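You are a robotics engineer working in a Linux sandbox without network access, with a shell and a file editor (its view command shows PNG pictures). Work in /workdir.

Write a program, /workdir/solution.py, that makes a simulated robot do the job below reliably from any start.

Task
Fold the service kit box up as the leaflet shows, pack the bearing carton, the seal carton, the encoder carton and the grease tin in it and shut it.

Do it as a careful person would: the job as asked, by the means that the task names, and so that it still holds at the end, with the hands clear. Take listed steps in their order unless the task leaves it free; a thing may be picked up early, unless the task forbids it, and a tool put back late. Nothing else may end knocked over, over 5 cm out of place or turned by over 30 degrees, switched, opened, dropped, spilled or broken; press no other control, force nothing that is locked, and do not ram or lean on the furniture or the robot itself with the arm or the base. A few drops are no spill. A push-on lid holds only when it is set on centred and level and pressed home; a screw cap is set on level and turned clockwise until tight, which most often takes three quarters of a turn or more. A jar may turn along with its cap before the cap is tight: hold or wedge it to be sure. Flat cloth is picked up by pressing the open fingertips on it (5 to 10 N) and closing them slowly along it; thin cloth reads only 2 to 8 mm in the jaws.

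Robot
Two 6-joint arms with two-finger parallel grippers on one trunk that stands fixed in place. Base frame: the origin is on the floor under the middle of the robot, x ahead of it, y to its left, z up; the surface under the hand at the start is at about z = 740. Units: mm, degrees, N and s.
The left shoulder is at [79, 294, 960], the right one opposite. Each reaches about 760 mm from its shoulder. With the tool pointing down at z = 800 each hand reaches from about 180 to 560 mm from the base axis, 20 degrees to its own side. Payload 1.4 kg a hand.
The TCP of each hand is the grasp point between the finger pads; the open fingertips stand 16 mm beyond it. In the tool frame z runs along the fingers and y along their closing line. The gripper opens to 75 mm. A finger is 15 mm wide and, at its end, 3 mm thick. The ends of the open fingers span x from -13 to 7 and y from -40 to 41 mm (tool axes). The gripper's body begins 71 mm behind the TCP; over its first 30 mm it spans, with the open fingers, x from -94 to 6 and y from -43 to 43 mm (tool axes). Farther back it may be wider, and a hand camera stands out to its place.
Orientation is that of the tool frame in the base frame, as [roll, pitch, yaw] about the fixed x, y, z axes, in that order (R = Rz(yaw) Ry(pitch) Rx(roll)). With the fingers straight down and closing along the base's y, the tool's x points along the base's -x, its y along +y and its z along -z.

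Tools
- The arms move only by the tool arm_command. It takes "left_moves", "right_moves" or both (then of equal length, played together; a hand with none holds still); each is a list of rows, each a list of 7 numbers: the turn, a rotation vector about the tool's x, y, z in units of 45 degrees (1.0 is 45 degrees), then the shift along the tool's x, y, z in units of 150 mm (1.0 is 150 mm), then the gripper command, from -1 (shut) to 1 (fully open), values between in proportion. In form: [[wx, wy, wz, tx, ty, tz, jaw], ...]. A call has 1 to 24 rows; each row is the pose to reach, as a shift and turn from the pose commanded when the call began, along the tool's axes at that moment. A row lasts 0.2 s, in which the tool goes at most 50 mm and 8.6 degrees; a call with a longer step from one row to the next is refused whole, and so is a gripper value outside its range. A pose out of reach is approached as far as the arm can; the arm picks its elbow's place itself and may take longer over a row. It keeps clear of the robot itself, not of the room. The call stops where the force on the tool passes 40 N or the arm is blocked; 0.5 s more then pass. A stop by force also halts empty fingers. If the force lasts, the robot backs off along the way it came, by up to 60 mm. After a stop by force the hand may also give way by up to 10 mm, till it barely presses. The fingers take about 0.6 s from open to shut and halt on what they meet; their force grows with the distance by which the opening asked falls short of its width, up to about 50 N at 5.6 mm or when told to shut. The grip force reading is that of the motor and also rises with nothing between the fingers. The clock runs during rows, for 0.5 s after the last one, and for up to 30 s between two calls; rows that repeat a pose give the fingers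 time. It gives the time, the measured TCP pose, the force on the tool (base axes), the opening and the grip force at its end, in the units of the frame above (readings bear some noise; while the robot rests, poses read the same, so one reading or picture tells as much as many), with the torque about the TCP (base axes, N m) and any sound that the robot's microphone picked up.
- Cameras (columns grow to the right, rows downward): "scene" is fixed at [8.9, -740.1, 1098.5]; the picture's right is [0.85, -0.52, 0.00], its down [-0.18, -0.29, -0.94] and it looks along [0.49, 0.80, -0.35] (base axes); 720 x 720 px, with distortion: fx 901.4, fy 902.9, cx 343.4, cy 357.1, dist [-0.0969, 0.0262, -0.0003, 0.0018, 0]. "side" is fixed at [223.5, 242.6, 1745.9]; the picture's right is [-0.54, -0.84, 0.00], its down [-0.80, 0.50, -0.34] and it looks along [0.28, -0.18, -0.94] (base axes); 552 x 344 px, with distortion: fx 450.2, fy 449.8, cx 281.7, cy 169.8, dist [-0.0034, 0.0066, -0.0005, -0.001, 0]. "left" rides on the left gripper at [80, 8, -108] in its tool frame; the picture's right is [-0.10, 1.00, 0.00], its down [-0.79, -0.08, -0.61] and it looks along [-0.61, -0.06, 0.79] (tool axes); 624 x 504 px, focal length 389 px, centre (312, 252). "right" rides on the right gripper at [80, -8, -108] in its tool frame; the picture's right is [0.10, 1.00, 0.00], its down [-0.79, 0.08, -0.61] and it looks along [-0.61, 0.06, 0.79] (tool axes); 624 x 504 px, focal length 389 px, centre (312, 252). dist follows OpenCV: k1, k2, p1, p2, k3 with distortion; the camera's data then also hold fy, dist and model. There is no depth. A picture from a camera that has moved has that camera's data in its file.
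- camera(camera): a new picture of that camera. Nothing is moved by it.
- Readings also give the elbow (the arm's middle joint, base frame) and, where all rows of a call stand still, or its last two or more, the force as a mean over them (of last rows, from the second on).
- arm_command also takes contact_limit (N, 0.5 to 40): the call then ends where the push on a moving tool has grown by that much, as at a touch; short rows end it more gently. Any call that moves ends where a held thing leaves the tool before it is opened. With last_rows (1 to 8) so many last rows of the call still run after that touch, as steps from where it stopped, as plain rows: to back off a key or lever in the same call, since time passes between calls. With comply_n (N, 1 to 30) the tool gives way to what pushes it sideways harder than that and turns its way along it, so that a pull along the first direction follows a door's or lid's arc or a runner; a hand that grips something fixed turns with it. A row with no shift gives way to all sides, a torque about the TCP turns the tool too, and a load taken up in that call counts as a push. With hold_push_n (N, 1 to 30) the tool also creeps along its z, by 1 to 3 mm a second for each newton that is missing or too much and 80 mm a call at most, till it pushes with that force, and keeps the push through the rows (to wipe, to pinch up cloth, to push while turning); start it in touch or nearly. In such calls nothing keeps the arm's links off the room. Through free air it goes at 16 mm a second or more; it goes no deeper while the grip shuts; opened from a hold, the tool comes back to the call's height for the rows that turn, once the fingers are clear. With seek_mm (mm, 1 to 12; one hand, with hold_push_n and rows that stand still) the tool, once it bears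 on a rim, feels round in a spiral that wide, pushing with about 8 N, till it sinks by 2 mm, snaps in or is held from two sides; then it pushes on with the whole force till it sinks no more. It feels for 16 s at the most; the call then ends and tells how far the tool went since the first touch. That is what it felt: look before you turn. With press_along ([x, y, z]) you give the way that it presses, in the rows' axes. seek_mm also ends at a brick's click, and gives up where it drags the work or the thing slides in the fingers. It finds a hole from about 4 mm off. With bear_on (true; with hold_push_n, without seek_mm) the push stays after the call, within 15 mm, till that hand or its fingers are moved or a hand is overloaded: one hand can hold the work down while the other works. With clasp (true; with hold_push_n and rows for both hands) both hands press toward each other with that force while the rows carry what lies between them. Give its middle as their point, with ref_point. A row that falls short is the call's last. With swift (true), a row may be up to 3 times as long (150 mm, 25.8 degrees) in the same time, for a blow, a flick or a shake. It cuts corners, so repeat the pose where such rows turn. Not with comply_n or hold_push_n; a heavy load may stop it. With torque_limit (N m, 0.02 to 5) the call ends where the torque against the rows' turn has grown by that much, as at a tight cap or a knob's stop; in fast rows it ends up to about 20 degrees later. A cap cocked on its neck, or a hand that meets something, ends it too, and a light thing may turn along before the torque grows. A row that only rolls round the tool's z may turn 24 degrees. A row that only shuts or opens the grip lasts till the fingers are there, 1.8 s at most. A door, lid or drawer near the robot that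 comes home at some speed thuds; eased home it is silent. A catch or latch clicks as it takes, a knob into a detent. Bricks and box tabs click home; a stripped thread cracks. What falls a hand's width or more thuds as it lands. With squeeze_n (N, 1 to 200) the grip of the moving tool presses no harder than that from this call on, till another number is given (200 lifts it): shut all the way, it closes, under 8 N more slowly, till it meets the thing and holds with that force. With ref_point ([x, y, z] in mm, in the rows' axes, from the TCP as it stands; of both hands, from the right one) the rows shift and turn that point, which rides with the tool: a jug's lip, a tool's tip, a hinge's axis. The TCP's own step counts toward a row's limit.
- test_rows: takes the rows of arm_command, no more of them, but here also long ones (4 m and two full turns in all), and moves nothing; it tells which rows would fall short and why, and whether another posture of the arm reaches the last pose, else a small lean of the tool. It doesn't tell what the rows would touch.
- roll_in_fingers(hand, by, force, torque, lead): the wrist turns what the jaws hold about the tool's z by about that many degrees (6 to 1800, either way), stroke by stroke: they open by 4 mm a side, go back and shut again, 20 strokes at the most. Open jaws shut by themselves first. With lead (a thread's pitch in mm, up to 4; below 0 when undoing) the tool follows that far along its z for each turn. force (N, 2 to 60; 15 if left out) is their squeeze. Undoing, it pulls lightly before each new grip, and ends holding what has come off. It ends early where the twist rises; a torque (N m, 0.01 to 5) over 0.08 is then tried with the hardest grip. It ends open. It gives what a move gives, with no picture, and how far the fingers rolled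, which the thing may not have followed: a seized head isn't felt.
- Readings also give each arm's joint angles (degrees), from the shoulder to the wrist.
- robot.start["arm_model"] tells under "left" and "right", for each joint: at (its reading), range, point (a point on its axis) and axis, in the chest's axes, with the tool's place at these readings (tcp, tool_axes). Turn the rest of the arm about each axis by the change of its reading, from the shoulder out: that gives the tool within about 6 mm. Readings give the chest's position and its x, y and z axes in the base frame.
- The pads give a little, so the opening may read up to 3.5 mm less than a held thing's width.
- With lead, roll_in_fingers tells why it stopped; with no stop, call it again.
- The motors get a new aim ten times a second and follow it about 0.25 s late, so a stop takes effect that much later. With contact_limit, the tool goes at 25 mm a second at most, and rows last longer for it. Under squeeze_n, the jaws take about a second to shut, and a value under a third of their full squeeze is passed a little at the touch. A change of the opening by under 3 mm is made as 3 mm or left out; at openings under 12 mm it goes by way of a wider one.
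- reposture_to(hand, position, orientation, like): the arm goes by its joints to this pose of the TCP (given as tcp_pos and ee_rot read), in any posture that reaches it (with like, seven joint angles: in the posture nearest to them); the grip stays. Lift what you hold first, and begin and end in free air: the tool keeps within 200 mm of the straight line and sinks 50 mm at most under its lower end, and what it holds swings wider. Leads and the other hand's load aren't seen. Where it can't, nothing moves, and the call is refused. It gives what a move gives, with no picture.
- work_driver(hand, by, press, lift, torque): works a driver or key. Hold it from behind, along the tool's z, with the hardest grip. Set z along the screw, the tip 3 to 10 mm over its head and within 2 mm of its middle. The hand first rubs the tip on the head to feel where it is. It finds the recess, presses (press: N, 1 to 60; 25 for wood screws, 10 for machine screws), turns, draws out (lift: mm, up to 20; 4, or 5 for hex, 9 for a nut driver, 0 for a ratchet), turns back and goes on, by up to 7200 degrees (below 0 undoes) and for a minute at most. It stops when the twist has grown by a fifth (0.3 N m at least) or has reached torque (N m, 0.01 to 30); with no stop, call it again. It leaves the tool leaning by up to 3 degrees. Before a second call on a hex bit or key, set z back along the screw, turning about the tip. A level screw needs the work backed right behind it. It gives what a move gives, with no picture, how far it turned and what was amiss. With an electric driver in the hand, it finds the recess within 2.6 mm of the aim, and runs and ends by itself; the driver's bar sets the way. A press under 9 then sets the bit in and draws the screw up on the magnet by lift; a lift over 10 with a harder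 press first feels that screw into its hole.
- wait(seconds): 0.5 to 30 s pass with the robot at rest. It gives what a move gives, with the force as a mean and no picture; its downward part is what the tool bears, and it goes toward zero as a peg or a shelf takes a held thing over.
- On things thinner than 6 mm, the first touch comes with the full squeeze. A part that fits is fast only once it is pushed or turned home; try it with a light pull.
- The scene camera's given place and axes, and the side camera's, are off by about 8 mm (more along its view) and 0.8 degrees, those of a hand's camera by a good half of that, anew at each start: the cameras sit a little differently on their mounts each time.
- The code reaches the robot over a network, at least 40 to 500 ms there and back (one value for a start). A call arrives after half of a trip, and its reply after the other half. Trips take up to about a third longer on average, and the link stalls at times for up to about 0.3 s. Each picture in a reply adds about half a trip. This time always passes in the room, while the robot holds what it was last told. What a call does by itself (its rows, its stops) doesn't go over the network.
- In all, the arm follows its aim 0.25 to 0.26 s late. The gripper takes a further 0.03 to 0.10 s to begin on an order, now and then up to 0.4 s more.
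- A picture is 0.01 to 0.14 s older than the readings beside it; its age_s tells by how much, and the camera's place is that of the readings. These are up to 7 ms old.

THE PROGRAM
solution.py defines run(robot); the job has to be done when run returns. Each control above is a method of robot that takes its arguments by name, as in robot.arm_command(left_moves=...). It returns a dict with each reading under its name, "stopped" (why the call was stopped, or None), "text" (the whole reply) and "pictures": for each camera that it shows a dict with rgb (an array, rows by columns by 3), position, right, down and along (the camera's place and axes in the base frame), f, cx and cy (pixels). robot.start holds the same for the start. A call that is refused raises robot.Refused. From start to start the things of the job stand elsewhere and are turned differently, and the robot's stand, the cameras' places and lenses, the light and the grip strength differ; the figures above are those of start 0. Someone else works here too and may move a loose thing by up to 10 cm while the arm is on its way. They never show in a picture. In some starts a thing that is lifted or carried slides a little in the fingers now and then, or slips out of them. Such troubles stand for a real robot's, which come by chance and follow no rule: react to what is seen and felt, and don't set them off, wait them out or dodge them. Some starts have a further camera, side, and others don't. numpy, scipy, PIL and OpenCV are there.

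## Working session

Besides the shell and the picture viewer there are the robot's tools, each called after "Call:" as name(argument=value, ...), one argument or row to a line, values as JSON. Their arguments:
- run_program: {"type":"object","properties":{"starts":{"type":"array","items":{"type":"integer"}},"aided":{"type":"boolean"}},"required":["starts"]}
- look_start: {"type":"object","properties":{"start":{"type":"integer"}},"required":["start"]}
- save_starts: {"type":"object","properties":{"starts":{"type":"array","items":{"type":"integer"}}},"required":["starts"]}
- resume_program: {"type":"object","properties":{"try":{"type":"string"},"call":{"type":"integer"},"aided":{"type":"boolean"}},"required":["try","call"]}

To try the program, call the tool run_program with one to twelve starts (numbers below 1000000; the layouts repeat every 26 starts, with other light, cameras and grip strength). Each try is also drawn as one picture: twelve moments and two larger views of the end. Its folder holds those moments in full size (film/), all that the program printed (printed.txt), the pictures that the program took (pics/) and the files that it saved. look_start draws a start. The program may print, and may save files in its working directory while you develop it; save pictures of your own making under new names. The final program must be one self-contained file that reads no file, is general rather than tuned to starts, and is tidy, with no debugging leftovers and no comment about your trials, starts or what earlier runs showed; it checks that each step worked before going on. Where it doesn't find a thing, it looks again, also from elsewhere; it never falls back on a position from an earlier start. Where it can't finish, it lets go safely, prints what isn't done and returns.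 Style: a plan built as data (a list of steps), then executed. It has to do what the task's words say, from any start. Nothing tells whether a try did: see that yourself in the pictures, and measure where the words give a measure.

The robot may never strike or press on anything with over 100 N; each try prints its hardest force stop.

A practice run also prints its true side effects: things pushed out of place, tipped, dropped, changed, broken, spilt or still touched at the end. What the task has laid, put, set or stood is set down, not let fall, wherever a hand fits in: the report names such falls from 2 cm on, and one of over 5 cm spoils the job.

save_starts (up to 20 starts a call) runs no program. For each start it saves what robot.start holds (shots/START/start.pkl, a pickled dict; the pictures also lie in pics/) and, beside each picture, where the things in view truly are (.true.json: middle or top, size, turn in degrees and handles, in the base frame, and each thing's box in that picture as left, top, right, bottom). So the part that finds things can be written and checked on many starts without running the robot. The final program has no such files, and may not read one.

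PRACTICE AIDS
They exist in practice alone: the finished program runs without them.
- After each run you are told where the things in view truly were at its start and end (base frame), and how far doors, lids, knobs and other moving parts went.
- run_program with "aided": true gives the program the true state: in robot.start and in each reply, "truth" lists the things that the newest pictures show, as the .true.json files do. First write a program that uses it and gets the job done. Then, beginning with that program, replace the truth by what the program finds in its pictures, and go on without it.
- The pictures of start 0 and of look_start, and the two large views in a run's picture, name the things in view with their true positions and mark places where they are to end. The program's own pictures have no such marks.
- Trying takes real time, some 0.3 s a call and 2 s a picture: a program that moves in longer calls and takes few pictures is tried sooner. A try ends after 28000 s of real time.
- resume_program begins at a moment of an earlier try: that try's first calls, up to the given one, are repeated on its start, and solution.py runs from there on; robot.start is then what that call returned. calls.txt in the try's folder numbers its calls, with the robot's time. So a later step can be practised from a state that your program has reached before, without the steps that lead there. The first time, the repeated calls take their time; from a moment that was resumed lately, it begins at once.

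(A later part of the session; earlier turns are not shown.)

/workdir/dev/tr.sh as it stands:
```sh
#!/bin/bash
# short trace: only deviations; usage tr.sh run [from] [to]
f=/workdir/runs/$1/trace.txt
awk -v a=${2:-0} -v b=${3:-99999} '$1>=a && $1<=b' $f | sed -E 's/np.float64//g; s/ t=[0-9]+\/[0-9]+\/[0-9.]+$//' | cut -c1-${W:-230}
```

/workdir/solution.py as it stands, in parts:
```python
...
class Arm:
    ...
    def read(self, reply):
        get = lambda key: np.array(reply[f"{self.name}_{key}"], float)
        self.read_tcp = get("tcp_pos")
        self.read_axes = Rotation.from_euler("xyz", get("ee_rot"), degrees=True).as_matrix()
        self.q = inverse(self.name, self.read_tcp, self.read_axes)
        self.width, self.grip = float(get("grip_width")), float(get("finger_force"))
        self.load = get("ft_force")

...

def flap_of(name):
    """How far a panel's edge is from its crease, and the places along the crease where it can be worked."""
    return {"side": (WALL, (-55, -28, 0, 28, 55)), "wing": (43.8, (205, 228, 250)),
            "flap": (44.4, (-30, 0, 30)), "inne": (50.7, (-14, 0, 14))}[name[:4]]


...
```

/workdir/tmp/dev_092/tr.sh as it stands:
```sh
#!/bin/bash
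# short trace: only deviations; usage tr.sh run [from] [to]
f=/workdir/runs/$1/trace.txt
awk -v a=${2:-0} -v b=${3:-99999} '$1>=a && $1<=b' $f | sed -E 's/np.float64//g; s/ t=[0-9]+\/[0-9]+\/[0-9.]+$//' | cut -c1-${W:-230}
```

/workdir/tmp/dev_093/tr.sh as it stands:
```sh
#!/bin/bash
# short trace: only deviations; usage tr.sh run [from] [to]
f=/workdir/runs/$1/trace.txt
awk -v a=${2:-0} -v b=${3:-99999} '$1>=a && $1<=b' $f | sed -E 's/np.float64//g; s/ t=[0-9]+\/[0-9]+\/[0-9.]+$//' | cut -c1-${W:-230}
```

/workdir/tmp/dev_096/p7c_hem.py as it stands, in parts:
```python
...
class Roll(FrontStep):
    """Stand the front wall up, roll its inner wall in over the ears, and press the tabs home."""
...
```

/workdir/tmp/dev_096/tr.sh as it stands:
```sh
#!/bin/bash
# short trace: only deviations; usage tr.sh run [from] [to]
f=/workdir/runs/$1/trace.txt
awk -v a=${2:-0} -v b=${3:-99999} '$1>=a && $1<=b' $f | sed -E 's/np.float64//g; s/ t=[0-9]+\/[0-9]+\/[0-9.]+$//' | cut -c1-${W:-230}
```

```bash
cd /workdir/dev; cat p4_see.py p5_belief.py p5b_find.py | head -c 29900
```

```text
# ------------------------------------------------------------------ vision

@dataclass
class Camera:
    position: np.ndarray
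    axes: np.ndarray  # columns: right, down, along
    focal: np.ndarray
    centre: np.ndarray
    distortion: np.ndarray

    @classmethod
    def of(cls, picture):
        u, _, v = np.linalg.svd(np.column_stack([picture[k] for k in ("right", "down", "along")]))
        return cls(np.array(picture["position"], float), u @ v, vec(picture["f"], picture.get("fy", picture["f"])),
                   vec(picture["cx"], picture["cy"]), np.array(picture.get("dist", np.zeros(5)), float))

    def moved(self, change):
        """Shifted and turned along its own axes."""
        return replace(self, position=self.position + self.axes @ change[:3], axes=self.axes @ turned_by(change[3:]))

    def depth(self, points):
        return (points - self.position) @ self.axes[:, 2]

    def project(self, points):
        p = (points - self.position) @ self.axes
        return np.where(p[..., 2:] > 20, p[..., :2] / np.maximum(p[..., 2:], 20) * self.focal + self.centre, -1000)

    def rays(self, pixels):
        return np.concatenate([(pixels - self.centre) / self.focal, np.ones_like(pixels[..., :1])], -1) @ self.axes.T

    def shadow(self, points):
        """Where points stand in front of the table top."""
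        drop = np.maximum(self.position[2] - points[:, 2:], 20)
        return (self.position + (points - self.position) * (self.position[2] - TABLE) / drop)[:, :2]


TINTS = {"card": (0.43, 0.12), "table": (-0.35, 0.04), "grey": (0.04, 0.02), "bearing carton": (-0.85, -0.2),
         "seal carton": (0.9, -0.8), "encoder carton": (-0.15, 0.95), "grease tin": (0.95, 0.65)}


def tints(rgb):
    """Red against blue, and green against both: neither depends on the brightness."""
    r, g, b = np.log(rgb + 8).transpose(2, 0, 1)
    return np.dstack([r - b, 2 * g - r - b])


def colour_cast(tint):
    """The camera's cast, and the share of the given tints that bears it out."""
    casts = np.arange(-0.33, 0.33, 0.01)[:, None]
    card, table, grey = (np.abs(tint[:, 0] - TINTS[kind][0] - casts) < 0.04 for kind in ("card", "table", "grey"))
    k = (card.mean(1) ** 0.25 + table.mean(1) ** 0.25 + 0.5 * grey.mean(1) ** 0.25).argmax()
    offsets = np.vstack([tint[card[k]] - TINTS["card"], tint[table[k]] - TINTS["table"], np.zeros(2)])
    return np.median(offsets, 0), min(card[k].mean(), table[k].mean())


class View:
    """A picture freed of distortion. Its warmth is 1 on card, -1 on the table and 0 on grey."""

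    def __init__(self, name, picture, casts):
        self.name, self.given = name, Camera.of(picture)
        rgb, c = np.ascontiguousarray(picture["rgb"]), self.given
        if c.distortion.any():
            rgb = cv2.undistort(rgb, np.array([[c.focal[0], 0, c.centre[0]], [0, c.focal[1], c.centre[1]], [0, 0, 1]]), c.distortion)
        rgb = cv2.GaussianBlur(rgb.astype(np.float32), (0, 0), 0.7)
        tint = tints(rgb)
        self.size, self.camera = vec(rgb.shape[1], rgb.shape[0]), c
        middle = c.project(corners(range(340, 600, 4), range(-420, 421, 4), [TABLE]))
        probes = tint[::3, ::3].reshape(-1, 2) if name in HANDS else tint[tuple(middle[self.shows(middle)].T[::-1].astype(int))]
        casts[name] = max(casts.get(name, (0, -1)), colour_cast(probes), key=lambda cast: cast[1])
        tint = tint - casts[name][0]
        nearest = np.argmin([np.square(tint - t).sum(2) for t in TINTS.values()], 0)
        self.kinds = {kind: nearest == k for k, kind in enumerate(TINTS)}
        self.light = np.log(rgb.mean(2) + 8)
        self.warmth = (tint[..., 0] - TINTS["grey"][0]) / (TINTS["card"][0] - TINTS["grey"][0])

    def evidence(self, kind):
        """1 where a kind of thing is seen, -1 where it is seen not to be, and 0 where it may be hidden."""
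        return self.kinds[kind] * 1.0 - (self.kinds["table"] if kind == "card" else ~self.kinds["grey"] & ~self.kinds[kind])

    def sample(self, image, pixels):
        flat, image = pixels.reshape(1, -1, 2).astype(np.float32), image.astype(np.float32)
        parts = [cv2.remap(image, flat[:, k:k + 30000], None, cv2.INTER_LINEAR)[0] for k in range(0, flat.shape[1], 30000)]
        return np.concatenate([np.zeros(0, np.float32)] + parts).reshape(pixels.shape[:-1])

    def shows(self, pixels, margin=3):
        return ((pixels > margin) & (pixels < self.size - 1 - margin)).all(-1)

    def from_above(self, image, xs, ys):
        """An image laid on the table top."""
        return self.sample(image, self.camera.project(np.stack(np.meshgrid(xs, ys, TABLE, indexing="ij"), -1)[:, :, 0]))


def locate(sights, solids, centre, yaws, span, cell):
    """The place and yaw at which a shape covers the most evidence, and the share of it that the best sight bears out.
    A sight is a view and its evidence. A solid is a weight and the corners of a convex part, given from the shape's foot."""
    shadows = [[[view.camera.shadow(corners @ rot(EZ, yaw).T + vec(*centre, TABLE)) - centre for _, corners in solids]
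                for yaw in yaws] for view, _ in sights]
    totals, shares, slack = 0, 0, int(span / cell)
    for (view, evidence), outlines in zip(sights, shadows):
        half = int(min(max(np.abs(o).max() for parts in outlines for o in parts), 500) / cell) + 1
        steps = cell * np.arange(-half - slack, half + slack + 1)
        ground, scores = view.from_above(evidence, centre[0] + steps, centre[1] + steps), []
        for parts in outlines:
            shape = np.zeros((2 * half + 1,) * 2, np.float32)
            for (weight, _), outline in zip(solids, parts):
                corners = (8 * (outline[:, ::-1] / cell + half)).round().astype(np.int32)
                cv2.fillConvexPoly(shape, cv2.convexHull(corners), weight, shift=3)
            scores.append(cv2.matchTemplate(ground, shape, cv2.TM_CCORR) / np.abs(shape).sum())
        totals, shares = totals + np.array(scores), np.maximum(shares, scores)
    off = np.hypot(*np.mgrid[-slack:slack + 1, -slack:slack + 1]) * cell
    k, i, j = np.unravel_index((totals - 2e-5 * off).argmax(), totals.shape)
    return centre + cell * (vec(i, j) - slack), yaws[k], shares[k, i, j]


def placed(box, panels, places):
    frames = box.frames()
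    r, t = (np.array([frames[n][k] for n in PANELS]) for k in (0, 1))
    return apply(r[panels], places) + t[panels]


def edge_lines(view, box, chosen=np.s_[:]):
    """Points on the corners of the panels' edges that lie in a picture: panel, place on the blank,
    pixel, the normal there that points away from the panel, and how many pixels a millimetre of the edge takes."""
    panels, along = np.tile(EDGE_PANEL[chosen], 2), np.tile(EDGE_ALONG[chosen], (2, 1))
    lift = np.repeat([EZ, -EZ], len(panels) // 2, axis=0) * CARD / 2
    places = np.tile(EDGE_PLACE[chosen], (2, 1)) + lift
    pixel, ahead, inner = (view.camera.project(placed(box, panels, p))
                           for p in (places, places + along, places - 0.3 * lift - 0.5 * np.cross(along, EZ)))
    scale = np.maximum(np.linalg.norm(ahead - pixel, axis=1), 1e-6)
    normal = (ahead - pixel)[:, ::-1] * (1, -1) / scale[:, None]
    normal *= np.sign(((pixel - inner) * normal).sum(1))[:, None]
    keep = view.shows(pixel)
    return panels[keep], places[keep], pixel[keep], normal[keep], scale[keep]


def outline(view, box, chosen=np.s_[:]):
    """Those of the edge points beyond which no more of the box is seen."""
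    panels, places, pixel, normal, _ = edge_lines(view, box, chosen)
    beyond = view.camera.rays(pixel + vec(1.2, 3, 5)[:, None, None] * normal)
    keep = np.isinf(box.first_hit(view.camera.position, beyond)).all(0)
    return panels[keep], places[keep], pixel[keep], normal[keep]


def match_outline(view, box, reach, chosen):
    """Pair points of the model's outline with the nearest step from card to table colour."""
    panels, places, pixel, normal = outline(view, box, chosen)
    steps = np.arange(-reach - 3, reach + 3.1, 0.5)
    lines = pixel[:, None] + steps[:, None] * normal[:, None]
    warmth = view.sample(view.warmth, lines)
    inside, outside = warmth[:, :-12], warmth[:, 12:]
    drop = (warmth[:, 4:-8] - warmth[:, 8:-4]) * (inside > 0.4) * (outside < -0.5) * view.shows(lines[:, 6:-6])
    best = (drop * (1 - 0.5 * np.abs(steps[6:-6]) / reach)).argmax(1)
    rows = np.arange(len(best))
    keep = drop[rows, best] > 0.45
    near = np.clip(best[:, None] + np.arange(-3, 4), 0, drop.shape[1] - 1)
    weight = np.maximum(drop[rows[:, None], near], 1e-6) ** 2
    found = pixel + normal * ((steps[6:-6][near] * weight).sum(1) / weight.sum(1))[:, None]
    return panels[keep], places[keep], found[keep], normal[keep]


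def agreement(view, box):
    """How many points of the model's outline have card inside and table outside, and how many have the same on both sides."""
    _, _, pixel, normal = outline(view, box)
    inside, outside = (view.sample(view.evidence("card"), pixel + d * normal) for d in (-3.5, 3.5))
    return int((inside - outside > 1.5).sum()), int((inside * outside > 0.5).sum())


def likeness(view, boxes, chosen):
    """How well each of several boxes, which differ in the chosen edges, explains a picture:
    its outline is to hold card and no table, and where it shows an edge the picture is to have one."""
    camera, lines = view.camera, [edge_lines(view, box, chosen) for box in boxes]
    pixels = np.concatenate([pixel for _, _, pixel, _, _ in lines])
    if len(pixels) < 20:
        return np.zeros(len(boxes))
    low, high, card = pixels.min(0) - 3, pixels.max(0) + 3, view.evidence("card")
    grid = low + (high - low) * (np.arange(3000)[:, None] * (0.7548777, 0.5698403) % 1)
    rays, worth, scores = camera.rays(grid), view.sample(card, grid) * np.prod(high - low) / len(grid) / 60, []
    for box, (panels, places, pixel, normal, scale) in zip(boxes, lines):
        across = pixel[:, None] + np.arange(-4, 4.1)[:, None] * normal[:, None]
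        patch = across + np.linspace(-2.5, 2.5, 6)[:, None, None, None] * (normal[:, ::-1] * (1, -1) * scale[:, None])[:, None]
        light, warmth = (view.sample(image, patch).mean(0) for image in (view.light, view.warmth))
        contrast = (np.abs(light[:, 4:8] - light[:, 1:5]) + 0.15 * np.abs(warmth[:, 4:8] - warmth[:, 1:5])).max(1)
        shown = box.first_hit(camera.position, placed(box, panels, places) - camera.position) > 0.99
        shown &= np.abs(view.sample(card, across[:, ::8])).min(1) > 0.5
        edges = np.clip(contrast / 0.07 - 1, -1, 1.5) * shown * np.minimum(scale, 3) / 3
        scores.append(edges.sum() + worth[np.isfinite(box.first_hit(camera.position, rays))].sum())
    return np.array(scores)


def fingertips(view, expected):
    """The tips of the open fingers, where they stand out against card or table."""
    found = []
    for x, y in expected.astype(int):
        window = np.s_[y - 36:y + 70, x - 40:x + 40]
        finger = (np.abs(view.warmth[window]) < 0.55).astype(np.uint8)
        finger = cv2.morphologyEx(finger, cv2.MORPH_OPEN, np.ones((5, 5)))
        labels = cv2.connectedComponents(finger)[1]
        finger = labels == np.bincount(labels[-1], weights=finger[-1]).argmax()
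        widths = finger.sum(1)
        top = (widths > 0).argmax()
        if 3 < top < 68 and 10 <= widths[top + 8] <= 21 and 22 <= widths[top + 24] <= 38:
            found.append(vec(x - 40 + np.nonzero(finger[top:top + 4])[1].mean(), y - 36 + top))
    return np.array(found) if len(found) == 2 else None


# ------------------------------------------------------------------ belief
# One Kalman filter holds the errors of the arms and cameras, the box's place and its folds.

BLOCK = {"left": np.s_[0:18], "right": np.s_[18:36], "scene": np.s_[36:42], "side": np.s_[42:48],
         "blur": np.s_[48:54], "place": np.s_[54:57], "folds": np.s_[57:57 + len(PANELS)]}
FOLD = {name: 57 + k for k, name in enumerate(PANELS)}
ARM_DOUBT = vec(1, 1.5, 1.5, 2.5, 2.5, 2, 6, 6, 5, 0.7, 0.9, 0.4, 3.5, 3.5, 4.5, 0.4, 0.4, 0.4)
CAMERA_DOUBT = vec(6, 6, 9, 0.6, 0.6, 0.6)
PICTURE_DOUBT = vec(0.3, 0.3, 0.3, 0.1, 0.1, 0.1)
DRIFT = vec(0.05, 0.08, 0.08, 0.15, 0.15, 0.1)  # what the error model leaves out, for 30 degrees that a joint has gone
FINGER_APEX = np.array([[4.1, -39.5, TIP], [4.1, 39.5, TIP]])


def carried_by():
    """For each pair of panels, whether the first turns with the second's crease."""
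    names = list(PANELS)
    table = np.zeros((len(names), len(names)))
    for k, name in enumerate(names):
        while name != "floor":
            table[k, names.index(name)] = 1
            name = PANELS[name].parent
    return table


CARRIED_BY = carried_by()


def family(*names):
    """Panels and all that hang on them."""
    return [n for n, row in zip(PANELS, CARRIED_BY) if row[np.isin(list(PANELS), names)].any()]


def edges_of(names):
    return np.isin(list(PANELS), names)[EDGE_PANEL]


class Belief:
    def __init__(self, body):
        self.body, self.casts, self.mounts, self.seen_at = body, {}, {}, {}
        self.x = np.zeros(BLOCK["folds"].stop)
        self.cov = np.diag(np.r_[ARM_DOUBT, ARM_DOUBT, CAMERA_DOUBT, CAMERA_DOUBT, PICTURE_DOUBT,
                                 30, 30, 10, np.full(len(PANELS), 0.2)] ** 2)
        for h, arm in body.arms.items():
            c = Camera.of(body.robot.start["pictures"][h])
            self.mounts[h] = arm.read_axes.T @ (c.position - arm.read_tcp), arm.read_axes.T @ c.axes
            self.seen_at[h] = arm.q

    @property
    def box(self):
        return self.box_of(self.x)

    @staticmethod
    def box_of(x):
        return Box(x[54:56].copy(), x[56], dict(zip(PANELS, x[BLOCK["folds"]])))

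    def assume(self, index, value, doubt):
        self.x[index] = value
        self.cov[index, :] = self.cov[:, index] = 0
        index = np.arange(len(self.x))[index]
        self.cov[index, index] = np.square(doubt)

    def expect_place(self, box, doubt):
        self.assume(BLOCK["place"], (*box.centre, box.yaw), (doubt, doubt, doubt / 3))

    def loosen(self, index, doubt):
        index = np.arange(len(self.x))[index]
        self.cov[index, index] += np.square(doubt)

    def view(self, name, picture=None):
        view = View(name, picture or self.body.picture(name), self.casts)
        if name in HANDS:
            place, axes = self.mounts[name]
            tool = view.given.axes @ axes.T
            view.q = inverse(name, view.given.position - tool @ place, tool)
            way = np.sqrt(np.abs(view.q - self.seen_at[name]) / 30)
            self.loosen(BLOCK[name], np.r_[way * DRIFT, np.zeros(12)])
            self.seen_at[name] = view.q
            if self.body.arms[name].width > OPEN - 1:
                self.learn_mount(view)
        view.camera = self.camera(view, self.x)
        return view

    def camera(self, view, x):
        error, camera = x[BLOCK[view.name]], view.given
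        if view.name in HANDS:
            (tcp, tool), (place, axes) = true_pose(view.name, view.q, error), self.mounts[view.name]
            camera = replace(camera, position=tcp + tool @ place, axes=tool @ axes)
        return camera.moved(error[-6:])

    def learn_mount(self, view):
        """Place a hand's camera by where it sees the open fingertips."""
        place, axes = self.mounts[view.name]
        camera = replace(view.given, position=place, axes=axes)
        found = fingertips(view, camera.project(FINGER_APEX))
        if found is None:
            return
        mount = np.arange(len(self.x))[BLOCK[view.name]][-6:]
        tips = lambda change: camera.moved(change).project(FINGER_APEX).ravel()
        slope = np.zeros((4, len(self.x)))
        slope[:, mount] = np.transpose([tips(self.x[mount] + e) - tips(self.x[mount]) for e in np.eye(6)])
        gain = self.cov @ slope.T @ np.linalg.inv(slope @ self.cov @ slope.T + 1.5 ** 2 * np.eye(4))
        self.x = self.x + gain @ (found.ravel() - tips(self.x[mount]))
        self.cov = self.cov - gain @ slope @ self.cov

    def slopes(self, view, x, panels, places, normals):
        """Pixels of points on the box, and how they move along their normals with the state."""
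        box, steady = self.box_of(x), self.camera(view, x)
        camera, points = steady.moved(x[BLOCK["blur"]]), placed(box, panels, places)
        pixels = camera.project(points)
        local = np.column_stack([normals * camera.focal, -(normals * (pixels - camera.centre)).sum(1)])
        pull = local @ camera.axes.T / np.maximum(camera.depth(points), 10)[:, None]
        about = lambda centre: np.radians(np.cross(points - centre, pull))
        by_camera = -np.hstack([pull, about(camera.position)])
        slope = np.zeros((len(points), len(x)))
        for k in range(len(x))[BLOCK[view.name]]:
            other = self.camera(view, x + 0.01 * (np.arange(len(x)) == k))
            slope[:, k] = by_camera @ np.r_[other.position - steady.position, turn_of(other.axes @ steady.axes.T)] / 0.01
        slope[:, BLOCK["blur"]] = np.hstack([by_camera[:, :3] @ camera.axes, by_camera[:, 3:] @ camera.axes])
        slope[:, BLOCK["place"]] = np.column_stack([pull[:, :2], about(box.at(0, 0))[:, 2]])
        for k, (name, (r, t)) in enumerate(list(box.frames().items())[1:]):
            slope[:, FOLD[name]] = about(r @ PANELS[name].pivot + t) @ r @ PANELS[name].axis * CARRIED_BY[panels, k]
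        return pixels, slope

    def fit(self, view, reaches=(24, 16, 10, 6, 4, 3), without=(), seeming=None):
        """Draw the model onto a picture's edges, beginning where the box seems to lie if that is given."""
        self.assume(BLOCK["blur"], 0, PICTURE_DOUBT)
        prior, x = np.linalg.inv(self.cov), self.x.copy()
        information, chosen = prior, ~edges_of(without)
        for reach in (8,) * bool(seeming) + reaches:
            view.camera = self.camera(view, x).moved(x[BLOCK["blur"]])
            panels, places, found, normals = outline(view, seeming) if seeming else match_outline(view, self.box_of(x), reach, chosen)
            if len(found) < 8:
                break
            for _ in range(2):
                pixels, slope = self.slopes(view, x, panels, places, normals)
                miss, scale = ((pixels - found) * normals).sum(1), max(0.7, reach / 4)
                weight = 1 / (scale ** 2 + (0 * miss if seeming else miss ** 2)) / 4
                information = prior + slope.T @ (slope * weight[:, None])
                x = x - np.linalg.solve(information, slope.T @ (weight * miss) + prior @ (x - self.x))
            seeming = None
        self.x, self.cov = x, np.linalg.inv(information)
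        view.camera = self.camera(view, x).moved(x[BLOCK["blur"]])

    def seeming_place(self, views, span, turn):
        """Where in the neighbourhood of its last place the box's shape fits the card in the pictures best."""
        box, sights = self.box, [(view, view.evidence("card")) for view in views]
        for span, turn, cell, step in ((span, turn, 5, 4), (15, 4, 2, 1)):
            centre, yaw, _ = locate(sights, box.solids(), box.centre, box.yaw + np.arange(-turn, turn + 1, step), span, cell)
            box = replace(box, centre=centre, yaw=yaw)
        return box

    def refresh(self, views):
        for view in views:
            view.camera = self.camera(view, self.x)
        for hand, arm in self.body.arms.items():
            arm.error = self.x[BLOCK[hand]][:12].copy()

    def misfit(self, views):
        """The share of the model's outline that the pictures speak against."""
        right, wrong = np.sum([agreement(view, self.box) for view in views], 0)
        return wrong / (right + wrong + 15)

    def search(self, views, places, span, turn):
        """Find the box anew around one of several places. Returns the misfit."""
        x, cov, results = self.x, self.cov, []
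        for place in places:
            self.x, self.cov = x.copy(), cov.copy()
            self.expect_place(place, 25)
            self.refresh(views)
            self.expect_place(self.seeming_place(views, span, turn), 25)
            for view in views:
                self.refresh([view])
                self.fit(view, (16, 10, 6, 4, 3), seeming=self.seeming_place([view], 110, 8))
            self.refresh(views)
            results.append((self.misfit(views), self.x, self.cov))
        misfit, self.x, self.cov = min(results, key=lambda result: result[0])
        self.refresh(views)
        return misfit

    def scan(self, views, folds):
        """Try each crease's angles through its range, and take those that explain the pictures best."""
        trials = list(product(*(np.arange(low, high + 1.0, 2.5 * len(folds)) for low, high in folds.values())))
        boxes = [self.box.folded(dict(zip(folds, trial))) for trial in trials]
        best = trials[np.argmax(sum(likeness(view, boxes, edges_of(family(*folds))) for view in views))]
        self.assume([FOLD[name] for name in folds], best, 2.0 * len(folds))

    def follow(self, views, folds, moved):
        """Bring the belief up to date with new pictures. Returns the misfit."""
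        self.loosen(BLOCK["place"], (moved, moved, moved / 3))
        self.loosen(BLOCK["folds"], 0.5 * (self.x[BLOCK["folds"]] > 5))
        if folds:
            for view in views:
                self.fit(view, without=family(*folds))
            self.refresh(views)
            self.scan(views, folds)
        for view in views:
            self.fit(view, (8, 5, 3) if folds else (24, 16, 10, 6, 4, 3))
        self.refresh(views)
        return self.misfit(views)


# ------------------------------------------------- the rest of the table top

SIZES = {"encoder carton": vec(62, 46, 19), "grease tin": vec(46, 46, 18), "seal carton": vec(50, 46, 16), "bearing carton": vec(44, 44, 17)}
LEAFLET_WIDTH, LEAFLET_LENGTH, LEAFLET_LEAN = 420.0, 297.0, 30.0


def table_edge(views):
    """The x at which the table begins."""
    xs, ys = np.arange(120.0, 480, 2), np.arange(-480.0, 481, 8)
    table, grey = (sum(view.from_above(view.kinds[kind], xs, ys).sum(1) for view in views) for kind in ("table", "grey"))
    return xs[np.cumsum(table / (table + grey + 1) - 0.35).argmin()]


def find_leaflet(views, edge):
    """The leaflet's foot is where white begins beyond the table's colour."""
    across = (-LEAFLET_WIDTH / 2, LEAFLET_WIDTH / 2)
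    solids = [(1, corners([0], across, (0, 60)) @ rot(EY, LEAFLET_LEAN).T), (-1, corners((-30, 0), across, [0]))]
    sights = []
    for view in views:
        white = view.kinds["grey"] & (view.light > np.median(view.light[view.kinds["table"]]) + 0.35)
        sights.append((view, white * 1.0 - view.kinds["table"]))
    centre, yaw, _ = locate(sights, solids, vec(edge + 330, 0), np.arange(-36.0, 37, 3), 260, 5)
    axes = rot(EZ, yaw) @ rot(EY, LEAFLET_LEAN)
    return Block(vec(*centre, TABLE) + axes @ vec(60, 0, LEAFLET_LENGTH / 2), axes, vec(64, LEAFLET_WIDTH / 2 + 6, LEAFLET_LENGTH / 2))


def find_thing(views, name, near, span, level):
    """A carton or the tin that lies on a level, by its colour and shape. None if it is not seen."""
    half, round_ = SIZES[name] / 2, "tin" in name
    rim = [(cosd(a), sind(a), z) for a in range(0, 360, 15) for z in (1.5, 2)]
    solid = (rim if round_ else corners((-1, 1), (-1, 1), (0, 2))) * half + (level - TABLE) * EZ
    around = lambda yaw, turn, step: yaw + np.arange(-turn, turn + 1.0, step) if not round_ else [0.0]
    sights = [(view, view.kinds[name]) for view in views]
    centre, _, _ = locate(sights, [(-0.3, solid * (2, 2, 1)), (1, solid)], near[:2], around(0, 90, 30), span, 4)
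    best, found = 0.0, None
    for view in views:
        evidence = view.evidence(name)
        if view.from_above(evidence > 0, *(c + np.arange(-50.0, 51, 4) for c in centre)).sum() > 25:
            place, yaw, _ = locate([(view, evidence)], [(1, solid)], centre, around(0, 90, 6), 36, 2)
            place, yaw, share = locate([(view, evidence)], [(1, solid)], place, around(yaw, 6, 1.5), 5, 0.7)
            sharpness = view.camera.focal[0] / np.linalg.norm(view.camera.position - vec(*place, TABLE))
            if share > 0.25 and share ** 2 * sharpness > best:
                best, found = share ** 2 * sharpness, Block(vec(*place, level + half[2]), rot(EZ, yaw), half)
    return found
```

```bash
cd /workdir; awk '/^# -+ the rolled front wall/,/^class Roll/' runs/095_start17/solution.py; grep -n "def make_plan" -A16 runs/095_start17/solution.py; cat dev/br.sh dev/t.sh; ls runs | tail -30
```

```text
# ----------------------------------------------------- the rolled front wall
# Its state is the front wall's angle and the curl: the sum of the two creases of its top.
# The first of these is the softer one and bends first.

FRONT_PANELS = ("front", "top", "inner", "side+", "side-", "front ear+", "front ear-")


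def curled(box, wall, curl):
    top = min(0.83 * curl, 88)
    return box.folded({"front": wall, "top": top, "inner": curl - top})


class FrontStep(Step):
    """The helping hand holds the floor down behind the working one."""

    def helpers(self, job, box):
        spots = [(u, v, np.clip(800 / (HALF_V - v) + 4, 12, 25)) for u, v in product((-45, -15, 15, 45), (-5, 20, 45))]
        return pin_ways(box, spots, 14 * box.axes[:, 1])

    def creases(self):
        return {"front": (0, 95), "top": (15, 90), "inner": (0, 105)}

    def mismatch(self, worker, helper):
        return (helper.detail[1] / 45) ** 2 + ((helper.detail[0] - worker.detail.stance[0]) / 50) ** 2


class Curl(FrontStep):
    """The outer finger's pad pushes on the inner wall's edge and takes it off the table, by `least` millimetres."""
    EDGE_V = -192.2

    @classmethod
    def path(cls, box, crease):
        def goal(curl):
            point = curled(box, 0, curl).on("inner", crease.stance[0], cls.EDGE_V, -1.5) - max(curl - 30, 0) / 8 * EZ
            force = 1.4 * crease_moment("top", 0.83 * curl) / 58 * crease.ray(curl + 90) - 8 * crease.ray(curl) + 2 * EZ * (0 < curl < 40)
            return Goal(point, crease.axes(curl * 0.3 - 6), OPEN, crease.outer_tip(OPEN), force)

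        return [goal(0).slack().shifted(11 * crease.out)] + [goal(curl) for curl in np.linspace(0, 72, 7)]

    def done(self, job):
        return job.box.on("inner", 0, self.EDGE_V)[2] > TABLE + self.least

    def touched(self):
        return family("front")

    def creases(self):
        return {"front": (0, 25), "top": (0, 50)}

    def workers(self, job, box):
        ways = []
        for hand, crease, cost in stances(box, "front", (-15, 0, 15), (-20, -8, 8, 20, 32)):
            path = self.path(box, crease)
            ways.append(Way(hand, [path[0].shifted(60 * EZ), *path[:2], path[-1]], cost, crease))
        return ways

    def act(self, job, worker, helper):
        hand, down = worker.hand, pin(job, helper)
        job.approach(worker)
        for _ in range(4):
            if self.done(job):
                break
            crease = worker.detail.on(job.box)
            beside, *path = self.path(job.box, crease)
            shift = job.aim(hand, beside.shifted(6 * EZ)) * LEVEL
            job.move(hand, beside.shifted(shift, force=-4 * EZ), path[0].shifted(shift, force=-4 * EZ - 3 * crease.out), step=8)
            job.note("touch", hand, crease)
            for part in ([replace(path[0], force=path[0].force - 4 * EZ)] + path[:4], path[4:6], path[-1:], path[-1:]):
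                shift = shift + 0.8 * np.clip(braced(job, hand, part, shift, down, step=25) * LEVEL, -15, 15)
                job.note("", hand, crease)
            away = replace(worker.goals[0], point=beside.point + 75 * EZ + 15 * crease.out)
            job.follow({hand: [path[-1].slack().shifted(15 * crease.out), away], helper.hand: [down]}, step=45)
            job.look(hand, folds=self.creases())
        unpin(job, helper.hand, down)


class Hoist(FrontStep):
    """Take the inner wall by its faces, curl it over, and draw the front wall up by it."""

    @staticmethod
    def path(box, crease):
        def goal(wall, curl):
            point = curled(box, wall, curl).on("inner", crease.stance[0], -ROLL_V - 30)
            return Goal(point, crease.axes(np.clip(wall + curl - 90, -58, 18)), 0)

        first = box.angles["front"], box.angles["top"] + box.angles["inner"]
        return [goal(*shape) for shape in (first, (10, 60), (8, 80), (5, 108), (25, 90), (45, 66), (62, 50), (45, 47), (30, 46))]

    def done(self, job):
        angles = job.box.angles
        return angles["front"] > self.least and angles["top"] + angles["inner"] > 33

    def outcome(self, box):
        return curled(box, self.angle, 46)

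    def workers(self, job, box):
        ways = []
        for hand, crease, cost in stances(box, "front", (-15, 0, 15), (-20, -8, 8, 20, 32)):
            path = self.path(box, crease)
            goals = [drawn_back(path[0], 60), drawn_back(path[0], 0), path[3], path[6], drawn_back(path[-1], 45)]
            ways.append(Way(hand, goals, cost, crease))
        return ways

    def act(self, job, worker, helper):
        hand, down = worker.hand, pin(job, helper)
        job.approach(worker)
        path = self.path(job.box, worker.detail.on(job.box))
        shift = job.aim(hand, drawn_back(path[0], 35))
        job.move(hand, drawn_back(path[0], 0).shifted(shift), step=20)
        job.move(hand, path[0].shifted(shift), hold=3, squeeze_n=40)
        for part in (path[1:4], path[3:4], path[4:7], path[6:7]):
            shift = shift + 0.8 * np.clip(braced(job, hand, part, shift, down), -20, 20)
            job.note("", hand, worker.detail)
        job.move(hand, *path[7:], *(drawn_back(path[-1], by) for by in (0, 0, 45)))
        job.look(hand, folds={"front": (0, 50), "top": (20, 60)})
        unpin(job, helper.hand, down)


class Roll(FrontStep):
2281:def make_plan(job):
2282-    """The steps in the leaflet's order, but that the lid's wings and flap are creased while it lies flat.
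2283-    If no side is in easy reach, one of these comes first: the blank is then slid by it."""
2284-    near, far = "-+" if cosd(job.box.yaw) > 0 else "+-"
2285-    sides = [[Pinch("side" + mark, 35, STARTED), Fold("side" + mark, 92, 76, limit=156)] for mark in (near, far)]
2286-    rims = [[Pinch(name, 35, STARTED), Fold(name, angle, least)]
2287-            for name, angle, least in (("wing" + far, 92, 85), ("wing" + near, 92, 85), ("flap", 66, 56))]
2288-    ease = {steps[0].name: sum(effort(job, step, job.box)[0] for step in steps) for steps in sides + rims}
2289-    easiest = lambda steps: ease[steps[0].name]
2290-    sides.sort(key=easiest)
2291-    plan = list(min(rims, key=easiest)) if easiest(sides[0]) > 2 * GOOD_ENOUGH else []
2292-    plan += sides[0] + sides[1]
2293-    plan += [Twist(f"{end} ear{mark}", *angles) for end, angles in (("front", (73, 60)), ("back", (91, 80))) for mark in (near, far)]
2294-    plan += [Curl("top", 25, 21), Hoist("front", 28, 18), Roll("inner", 100, 90)]
2295-    plan += sum(rims, []) + [Peel("back", 15, 11), Raise("back", 35, 27)]
2296-    return plan + [Pack(name) for name in CELLS] + [Shut("lid", 90)]
2297-
#!/bin/bash
# brief: steps, troubles, helped, last look of each step
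f=/workdir/runs/$1/trace.txt
python3 - $f ${2:-0} <<'PY'
import sys,re
L=[l.rstrip().replace('np.float64','') for l in open(sys.argv[1]) if l[0].isdigit() and int(l.split()[0])>=int(sys.argv[2])]
last=None;looks=0
def short(l):
    m=re.search(r'box (\S+) (d\(\S+\))?(.*?)t=(\d+)',l)
    if not m: return ''
    return '@'+m[1]+' '+' '.join(x for x in m[3].split() if re.search(r'\([+-](\d\d|[5-9])\)',x) or x.split('=')[0] in names)+' t='+m[4]
names=[];out=''
for l in L:
    w=l.split()
    if w[1]=='look':
        if len(w)>3 and not w[3].startswith('['): names=w[3].split(','); out+=' '+'/'.join(re.search(r' '+re.escape(n)+r'=(\S+)',l)[1] if re.search(r' '+re.escape(n)+r'=(\S+)',l) else '0' for n in names)
        if 'LOST' in l: out+=' LOST@'+w[0]
        last=l
    elif w[1]=='==':
        names=[]
        if out: print(out,short(last) if last else '')
        out=w[0]+' '+re.sub(r"[\[\]' ]|<.*?>| at 0x\w+>",'',l[l.index('['):]).replace('left','L').replace('right','R'); out=w[0]+' '+l[l.index('==')+3:l.index('[')]+out[len(w[0]):]+' ->'
    elif w[1] in('TROUBLE','HELPED','LEFT','awkward') or (w[1]=='!' and 'click' not in l):
        out+=' {'+' '.join(w[:1]+w[1:])[:95]+'}'
print(out,short(last) if last else '')
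PY
#!/bin/bash
# compact raw trace: t.sh run from to [drop-regex]
W=400 bash /workdir/dev/tr.sh $1 $2 $3 | sed -E "s/ (${4:-lbe|rbe|be[-+]|llw|rlw|lf|w[-+]|fl})=-?[0-9]+(\([-+0-9]+\))?//g; s/, /,/g; s/ +/ /g" | cut -c1-${C:-150}
083_start17
084_start17
085_start17
086_start17
087_start17
088_start17
089_start17
090_start17
091_start13
091_start21
091_start3
091_start9
092_start1
092_start16
092_start17
092_start6
093_start1
093_start16
093_start17
093_start6
094_start1
094_start16
094_start17
094_start22
094_start3
094_start6
095_start17
096_start17
097_start1
098_start1
```

```bash
cd /workdir; C=190 bash dev/t.sh 098_start1 0 400 | head -120
```

```text
78 == fold side- [('right',(-55,1,-10),1.5)]
80 look r [[0,0,0]] [(84,0)] box 357,-58,17 d(-3,0,-0.3) s-=38 
86 stand out (51,-0) in (-24,-1) ph0 w75 S0 [0,0,9] 24mm 5° | [-1,0,0] ls=38 @360,-58,17
87 at w65.3 out (43,-2) in (-23,-2) ph0 w65 S4 [-3,1,15] 38mm 9° | [0,0,1] ls=40 @359,-59,17
88 at w57.3 out (32,11) in (-23,-2) ph13 w57 S3 [-3,0,14] 33mm 7° | [0,0,0] ls=64 @359,-59,17
89 at w46.7 out (20,19) in (-22,-1) ph26 w46 S2 [-3,1,14] 38mm 7° | [1,0,0] ls=85 @359,-59,17
90 at w33.7 out (6,19) in (-20,-1) ph39 w33 S0 [-4,0,13] 49mm 9° | [0,0,1] ls=108 @359,-59,17
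91 at w22.8 out (-2,14) in (-20,-1) ph39 w23 S0 [-4,-1,9] 47mm 9° | [0,0,-1] ls=118 @360,-59,17
92 at w17.0 out (-6,10) in (-20,-1) ph39 w18 S0 [2,2,7] 47mm 10° | [0,1,-1] ls=124 @361,-59,17
93 at w17.0 out (-6,10) in (-19,-1) ph39 w18 S0 [-1,1,9] 47mm 10° | [0,1,0] ls=124 @361,-59,17
96 look r s- [[-1,1,0]] [(74,0),(314,0)] box 358,-59,17 d(-3,0,-0.1) s-=68 
102 stand out (28,-0) in (-46,-0) ph0 w75 S0 [0,1,8] 26mm 5° | [0,0,0] ls=68 @361,-59,17
103 at w66.6 out (21,-2) in (-46,-1) ph-0 w67 S0 [-3,3,16] 42mm 9° | [0,0,0] ls=68 @361,-59,17
104 at w61.1 out (9,19) in (-47,-2) ph20 w60 S0 [-2,1,14] 37mm 7° | [-1,0,0] ls=93 @361,-59,17
105 at w49.3 out (-8,28) in (-47,-2) ph38 w49 S0 [-4,0,15] 48mm 8° | [0,0,0] ls=114 @361,-59,17
106 at w32.6 out (-21,19) in (-44,-1) ph38 w31 S0 [3,1,7] 45mm 8° | [1,0,1] ls=134 @361,-59,17
107 at w26.4 out (-23,14) in (-41,-2) ph40 w24 S5 [-6,0,15] 76mm 15° | [0,0,1] lfe=-6 ls=140 @361,-59,17
108 at w19.9 out (-24,13) in (-40,0) ph38 w21 S6 [-1,2,16] 78mm 16° | [0,1,1] lfe=-9 ls=141 @361,-59,17
109 at w19.9 out (-24,13) in (-40,-0) ph38 w21 S6 [-1,2,15] 77mm 16° | [1,0,0] lfe=-11 ls=142 @361,-59,17
112 look r s- [[0,1,0]] [(77,0),(309,0)] box 358,-59,17 d(-3,-0,-0.1) s-=80 
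117 stand out (29,0) in (-46,-0) ph1 w75 S0 [-3,-1,12] 26mm 5° | [0,1,1] ls=80 @361,-59,17
118 at w56.2 out (10,-2) in (-45,-2) ph-0 w56 S0 [-3,0,18] 41mm 9° | [0,0,0] ls=81 @360,-59,17
119 at w53.5 out (1,19) in (-47,-2) ph23 w52 S0 [-2,1,15] 38mm 7° | [0,0,0] ls=104 @360,-59,17
120 at w41.0 out (-15,23) in (-46,-1) ph38 w39 S0 [-7,-2,10] 43mm 8° | [0,0,-1] ls=125 @360,-59,17
121 at w28.2 out (-23,15) in (-44,-2) ph39 w27 S4 [-7,0,16] 75mm 14° | [0,0,0] lfe=-8 ls=139 @360,-59,17
122 ! stopped in row 1 (right hand): the held thing left the tool; the commanded pose is now the measured one
123 at w22.2 out (-26,12) in (-44,-3) ph38 w23 S4 [-8,1,18] 74mm 15° | [0,-1,0] lfe=-7 ls=139 @365,-56,18
124 at w15.6 out (-28,10) in (-42,0) ph35 w16 S7 [1,3,18] 75mm 15° | [0,0,0] lfe=-15 ls=144 @365,-56,18
125 at w15.6 out (-29,10) in (-42,0) ph35 w16 S7 [-2,2,20] 74mm 15° | [0,0,1] lfe=-17 ls=144 @365,-56,18
128 look r s- [[-1,0,0]] [(24,24),(275,0)] box 359,-58,18 d(-6,-2,-0.4) s-=84(+6) 
128 HELPED side-
134 stand out (20,-5) in (-55,-1) ph-3 w75 S0 [0,-5,28] 37mm 8° | [0,-1,0] lfe=-2 ls=84 @365,-56,18
135 ! stopped in row 1 (right hand): the force on the tool passed its limit at 40 N (the readings are from after the stop); the commanded pose is now the me
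138 look r s- [[-3,0,0]] [(72,0),(378,0)] box 361,-57,18 d(-3,-1,-0.4) s-=84 
138 LEFT ['fold side-']
```

```bash
cd /workdir/dev; cat ed.py; cp -r /workdir/dev /workdir/tmp/dev_098
python3 - <<'EOF'
from ed import *
src=open('/workdir/runs/095_start17/solution.py').read()
a=src.index('# ----------------------------------------------------- the rolled front wall'); b=src.index('class Roll(FrontStep)')
cur=open('p7c_hem.py').read()
open('p7c_hem.py','w').write('\n\n'+src[a:b]+cur[cur.index('class Roll(FrontStep)'):])
print(src[src.index('def flap_of'):src.index('@dataclass\nclass Fold')])
EOF
```

```text
import glob
def path(p): return (glob.glob(f'/workdir/dev/{p}_*.py')+glob.glob(f'/workdir/dev/{p}.py'))[0]
def sub(p,a,b,new):
    p=path(p); s=open(p).read(); i=s.index(a); j=s.index(b,i) if b else len(s); open(p,'w').write(s[:i]+new+s[j:])
def rep(p,a,b):
    p=path(p); s=open(p).read(); assert a in s,a; open(p,'w').write(s.replace(a,b))
def flap_of(name):
    """How far a panel's edge is from its crease, and the places along the crease where it can be worked."""
    return {"side": (WALL, (-55, -28, 0, 28, 55)), "wing": (43.8, (205, 228, 250)),
            "flap": (44.4, (-30, 0, 30))}[name[:4]]


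def over_foot(crease, foot, height, roll=0.0):
    return Goal(foot + height * crease.up, crease.axes(roll), OPEN, crease.inner_tip(OPEN))


class Pinch(Step):
    """The inner finger stands on the parent panel. The outer one is squeezed to the panel's
    edge and takes it up as the hand rolls."""
    comfort = 2.2

    @staticmethod
    def path(crease, inside, begin, weight=24.0):
        length, foot, path = flap_of(crease.name)[0], crease.point - inside * crease.out + CARD / 2 * crease.up, []
        below = min(length * sind(begin), 16)
        for angle in np.arange(begin, 100, 5):
            span = crease.point + length * crease.ray(angle) - CARD / 2 * crease.ray(angle + 90) - foot
            width = math.sqrt(span @ span - below ** 2)
            roll = math.degrees(math.atan2(span @ crease.up, span @ crease.out) - math.atan2(below, width))
            lift = crease_moment(crease.name, angle - 0.7 * begin) / length * crease.ray(angle + 90)
            if roll < 40:
                path.append(Goal(foot, crease.axes(roll), 0, crease.inner_tip(width), -weight * crease.up, np.cross(span, lift) / 1000))
        return [replace(path[0], moment=np.cross(12 * crease.out, path[0].force) / 1000)] + path[1:]

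    def workers(self, job, box):
        (length, places), ways = flap_of(self.name), []
        for hand, crease, cost in stances(box, self.name, places):
            path = [replace(g, jaw=length + 10) for g in self.path(crease, OPEN - length - 7, 10)]
            ways.append(Way(hand, [over_foot(crease, path[0].point, h, -2.3) for h in (70, 0)] + path[:2] + path[-1:], cost, crease))
        return ways

    def act(self, job, way):
        hand, arm, length = way.hand, job.arms[way.hand], flap_of(self.name)[0]
        job.approach(way)
        for _ in range(5):
            if self.done(job):
                break
            begin, crease = max(job.box.angles[self.name], 0), way.detail.on(job.box)
            foot = self.path(crease, OPEN - length * cosd(begin) - 7, begin)[0].point
            shift = job.aim(hand, over_foot(crease, foot, 8 + length * sind(begin), -2.3)) * LEVEL
            stand = over_foot(crease, foot + shift, 0, -2.3)
            both = replace(stand, force=-13 * crease.up, moment=np.cross(25 * crease.out, -13 * crease.up) / 1000)
            job.land(hand, stand, both)
            job.move(hand, replace(both, jaw=0, offset=crease.inner_tip(OPEN - 10), force=both.force - 2 * crease.out), hold=2, squeeze_n=5)
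            job.note("touch", hand, crease)
            if arm.width > length * cosd(begin) + 3:
                path = self.path(crease, arm.width - length * cosd(begin), begin)
                shift = (arm.at(crease.inner_tip(arm.width)) - path[0].point) * LEVEL
                job.move(hand, path[0].shifted(shift), step=12)
                for part in (path[:1], path[1:4], path[4:7], path[7:]):
                    if part and not job.body.move(hand, *(g.shifted(shift) for g in part), turn=6, step=30, squeeze_n=18):
                        break
                    job.note("roll", hand, crease)
            foot = arm.at(crease.inner_tip(arm.width))
            job.move(hand, replace(over_foot(crease, foot, 0, 15), force=-5 * crease.up), *(over_foot(crease, foot, h) for h in (8, 70)))
            job.look(hand, folds={self.name: (begin - 5, 80)})
```

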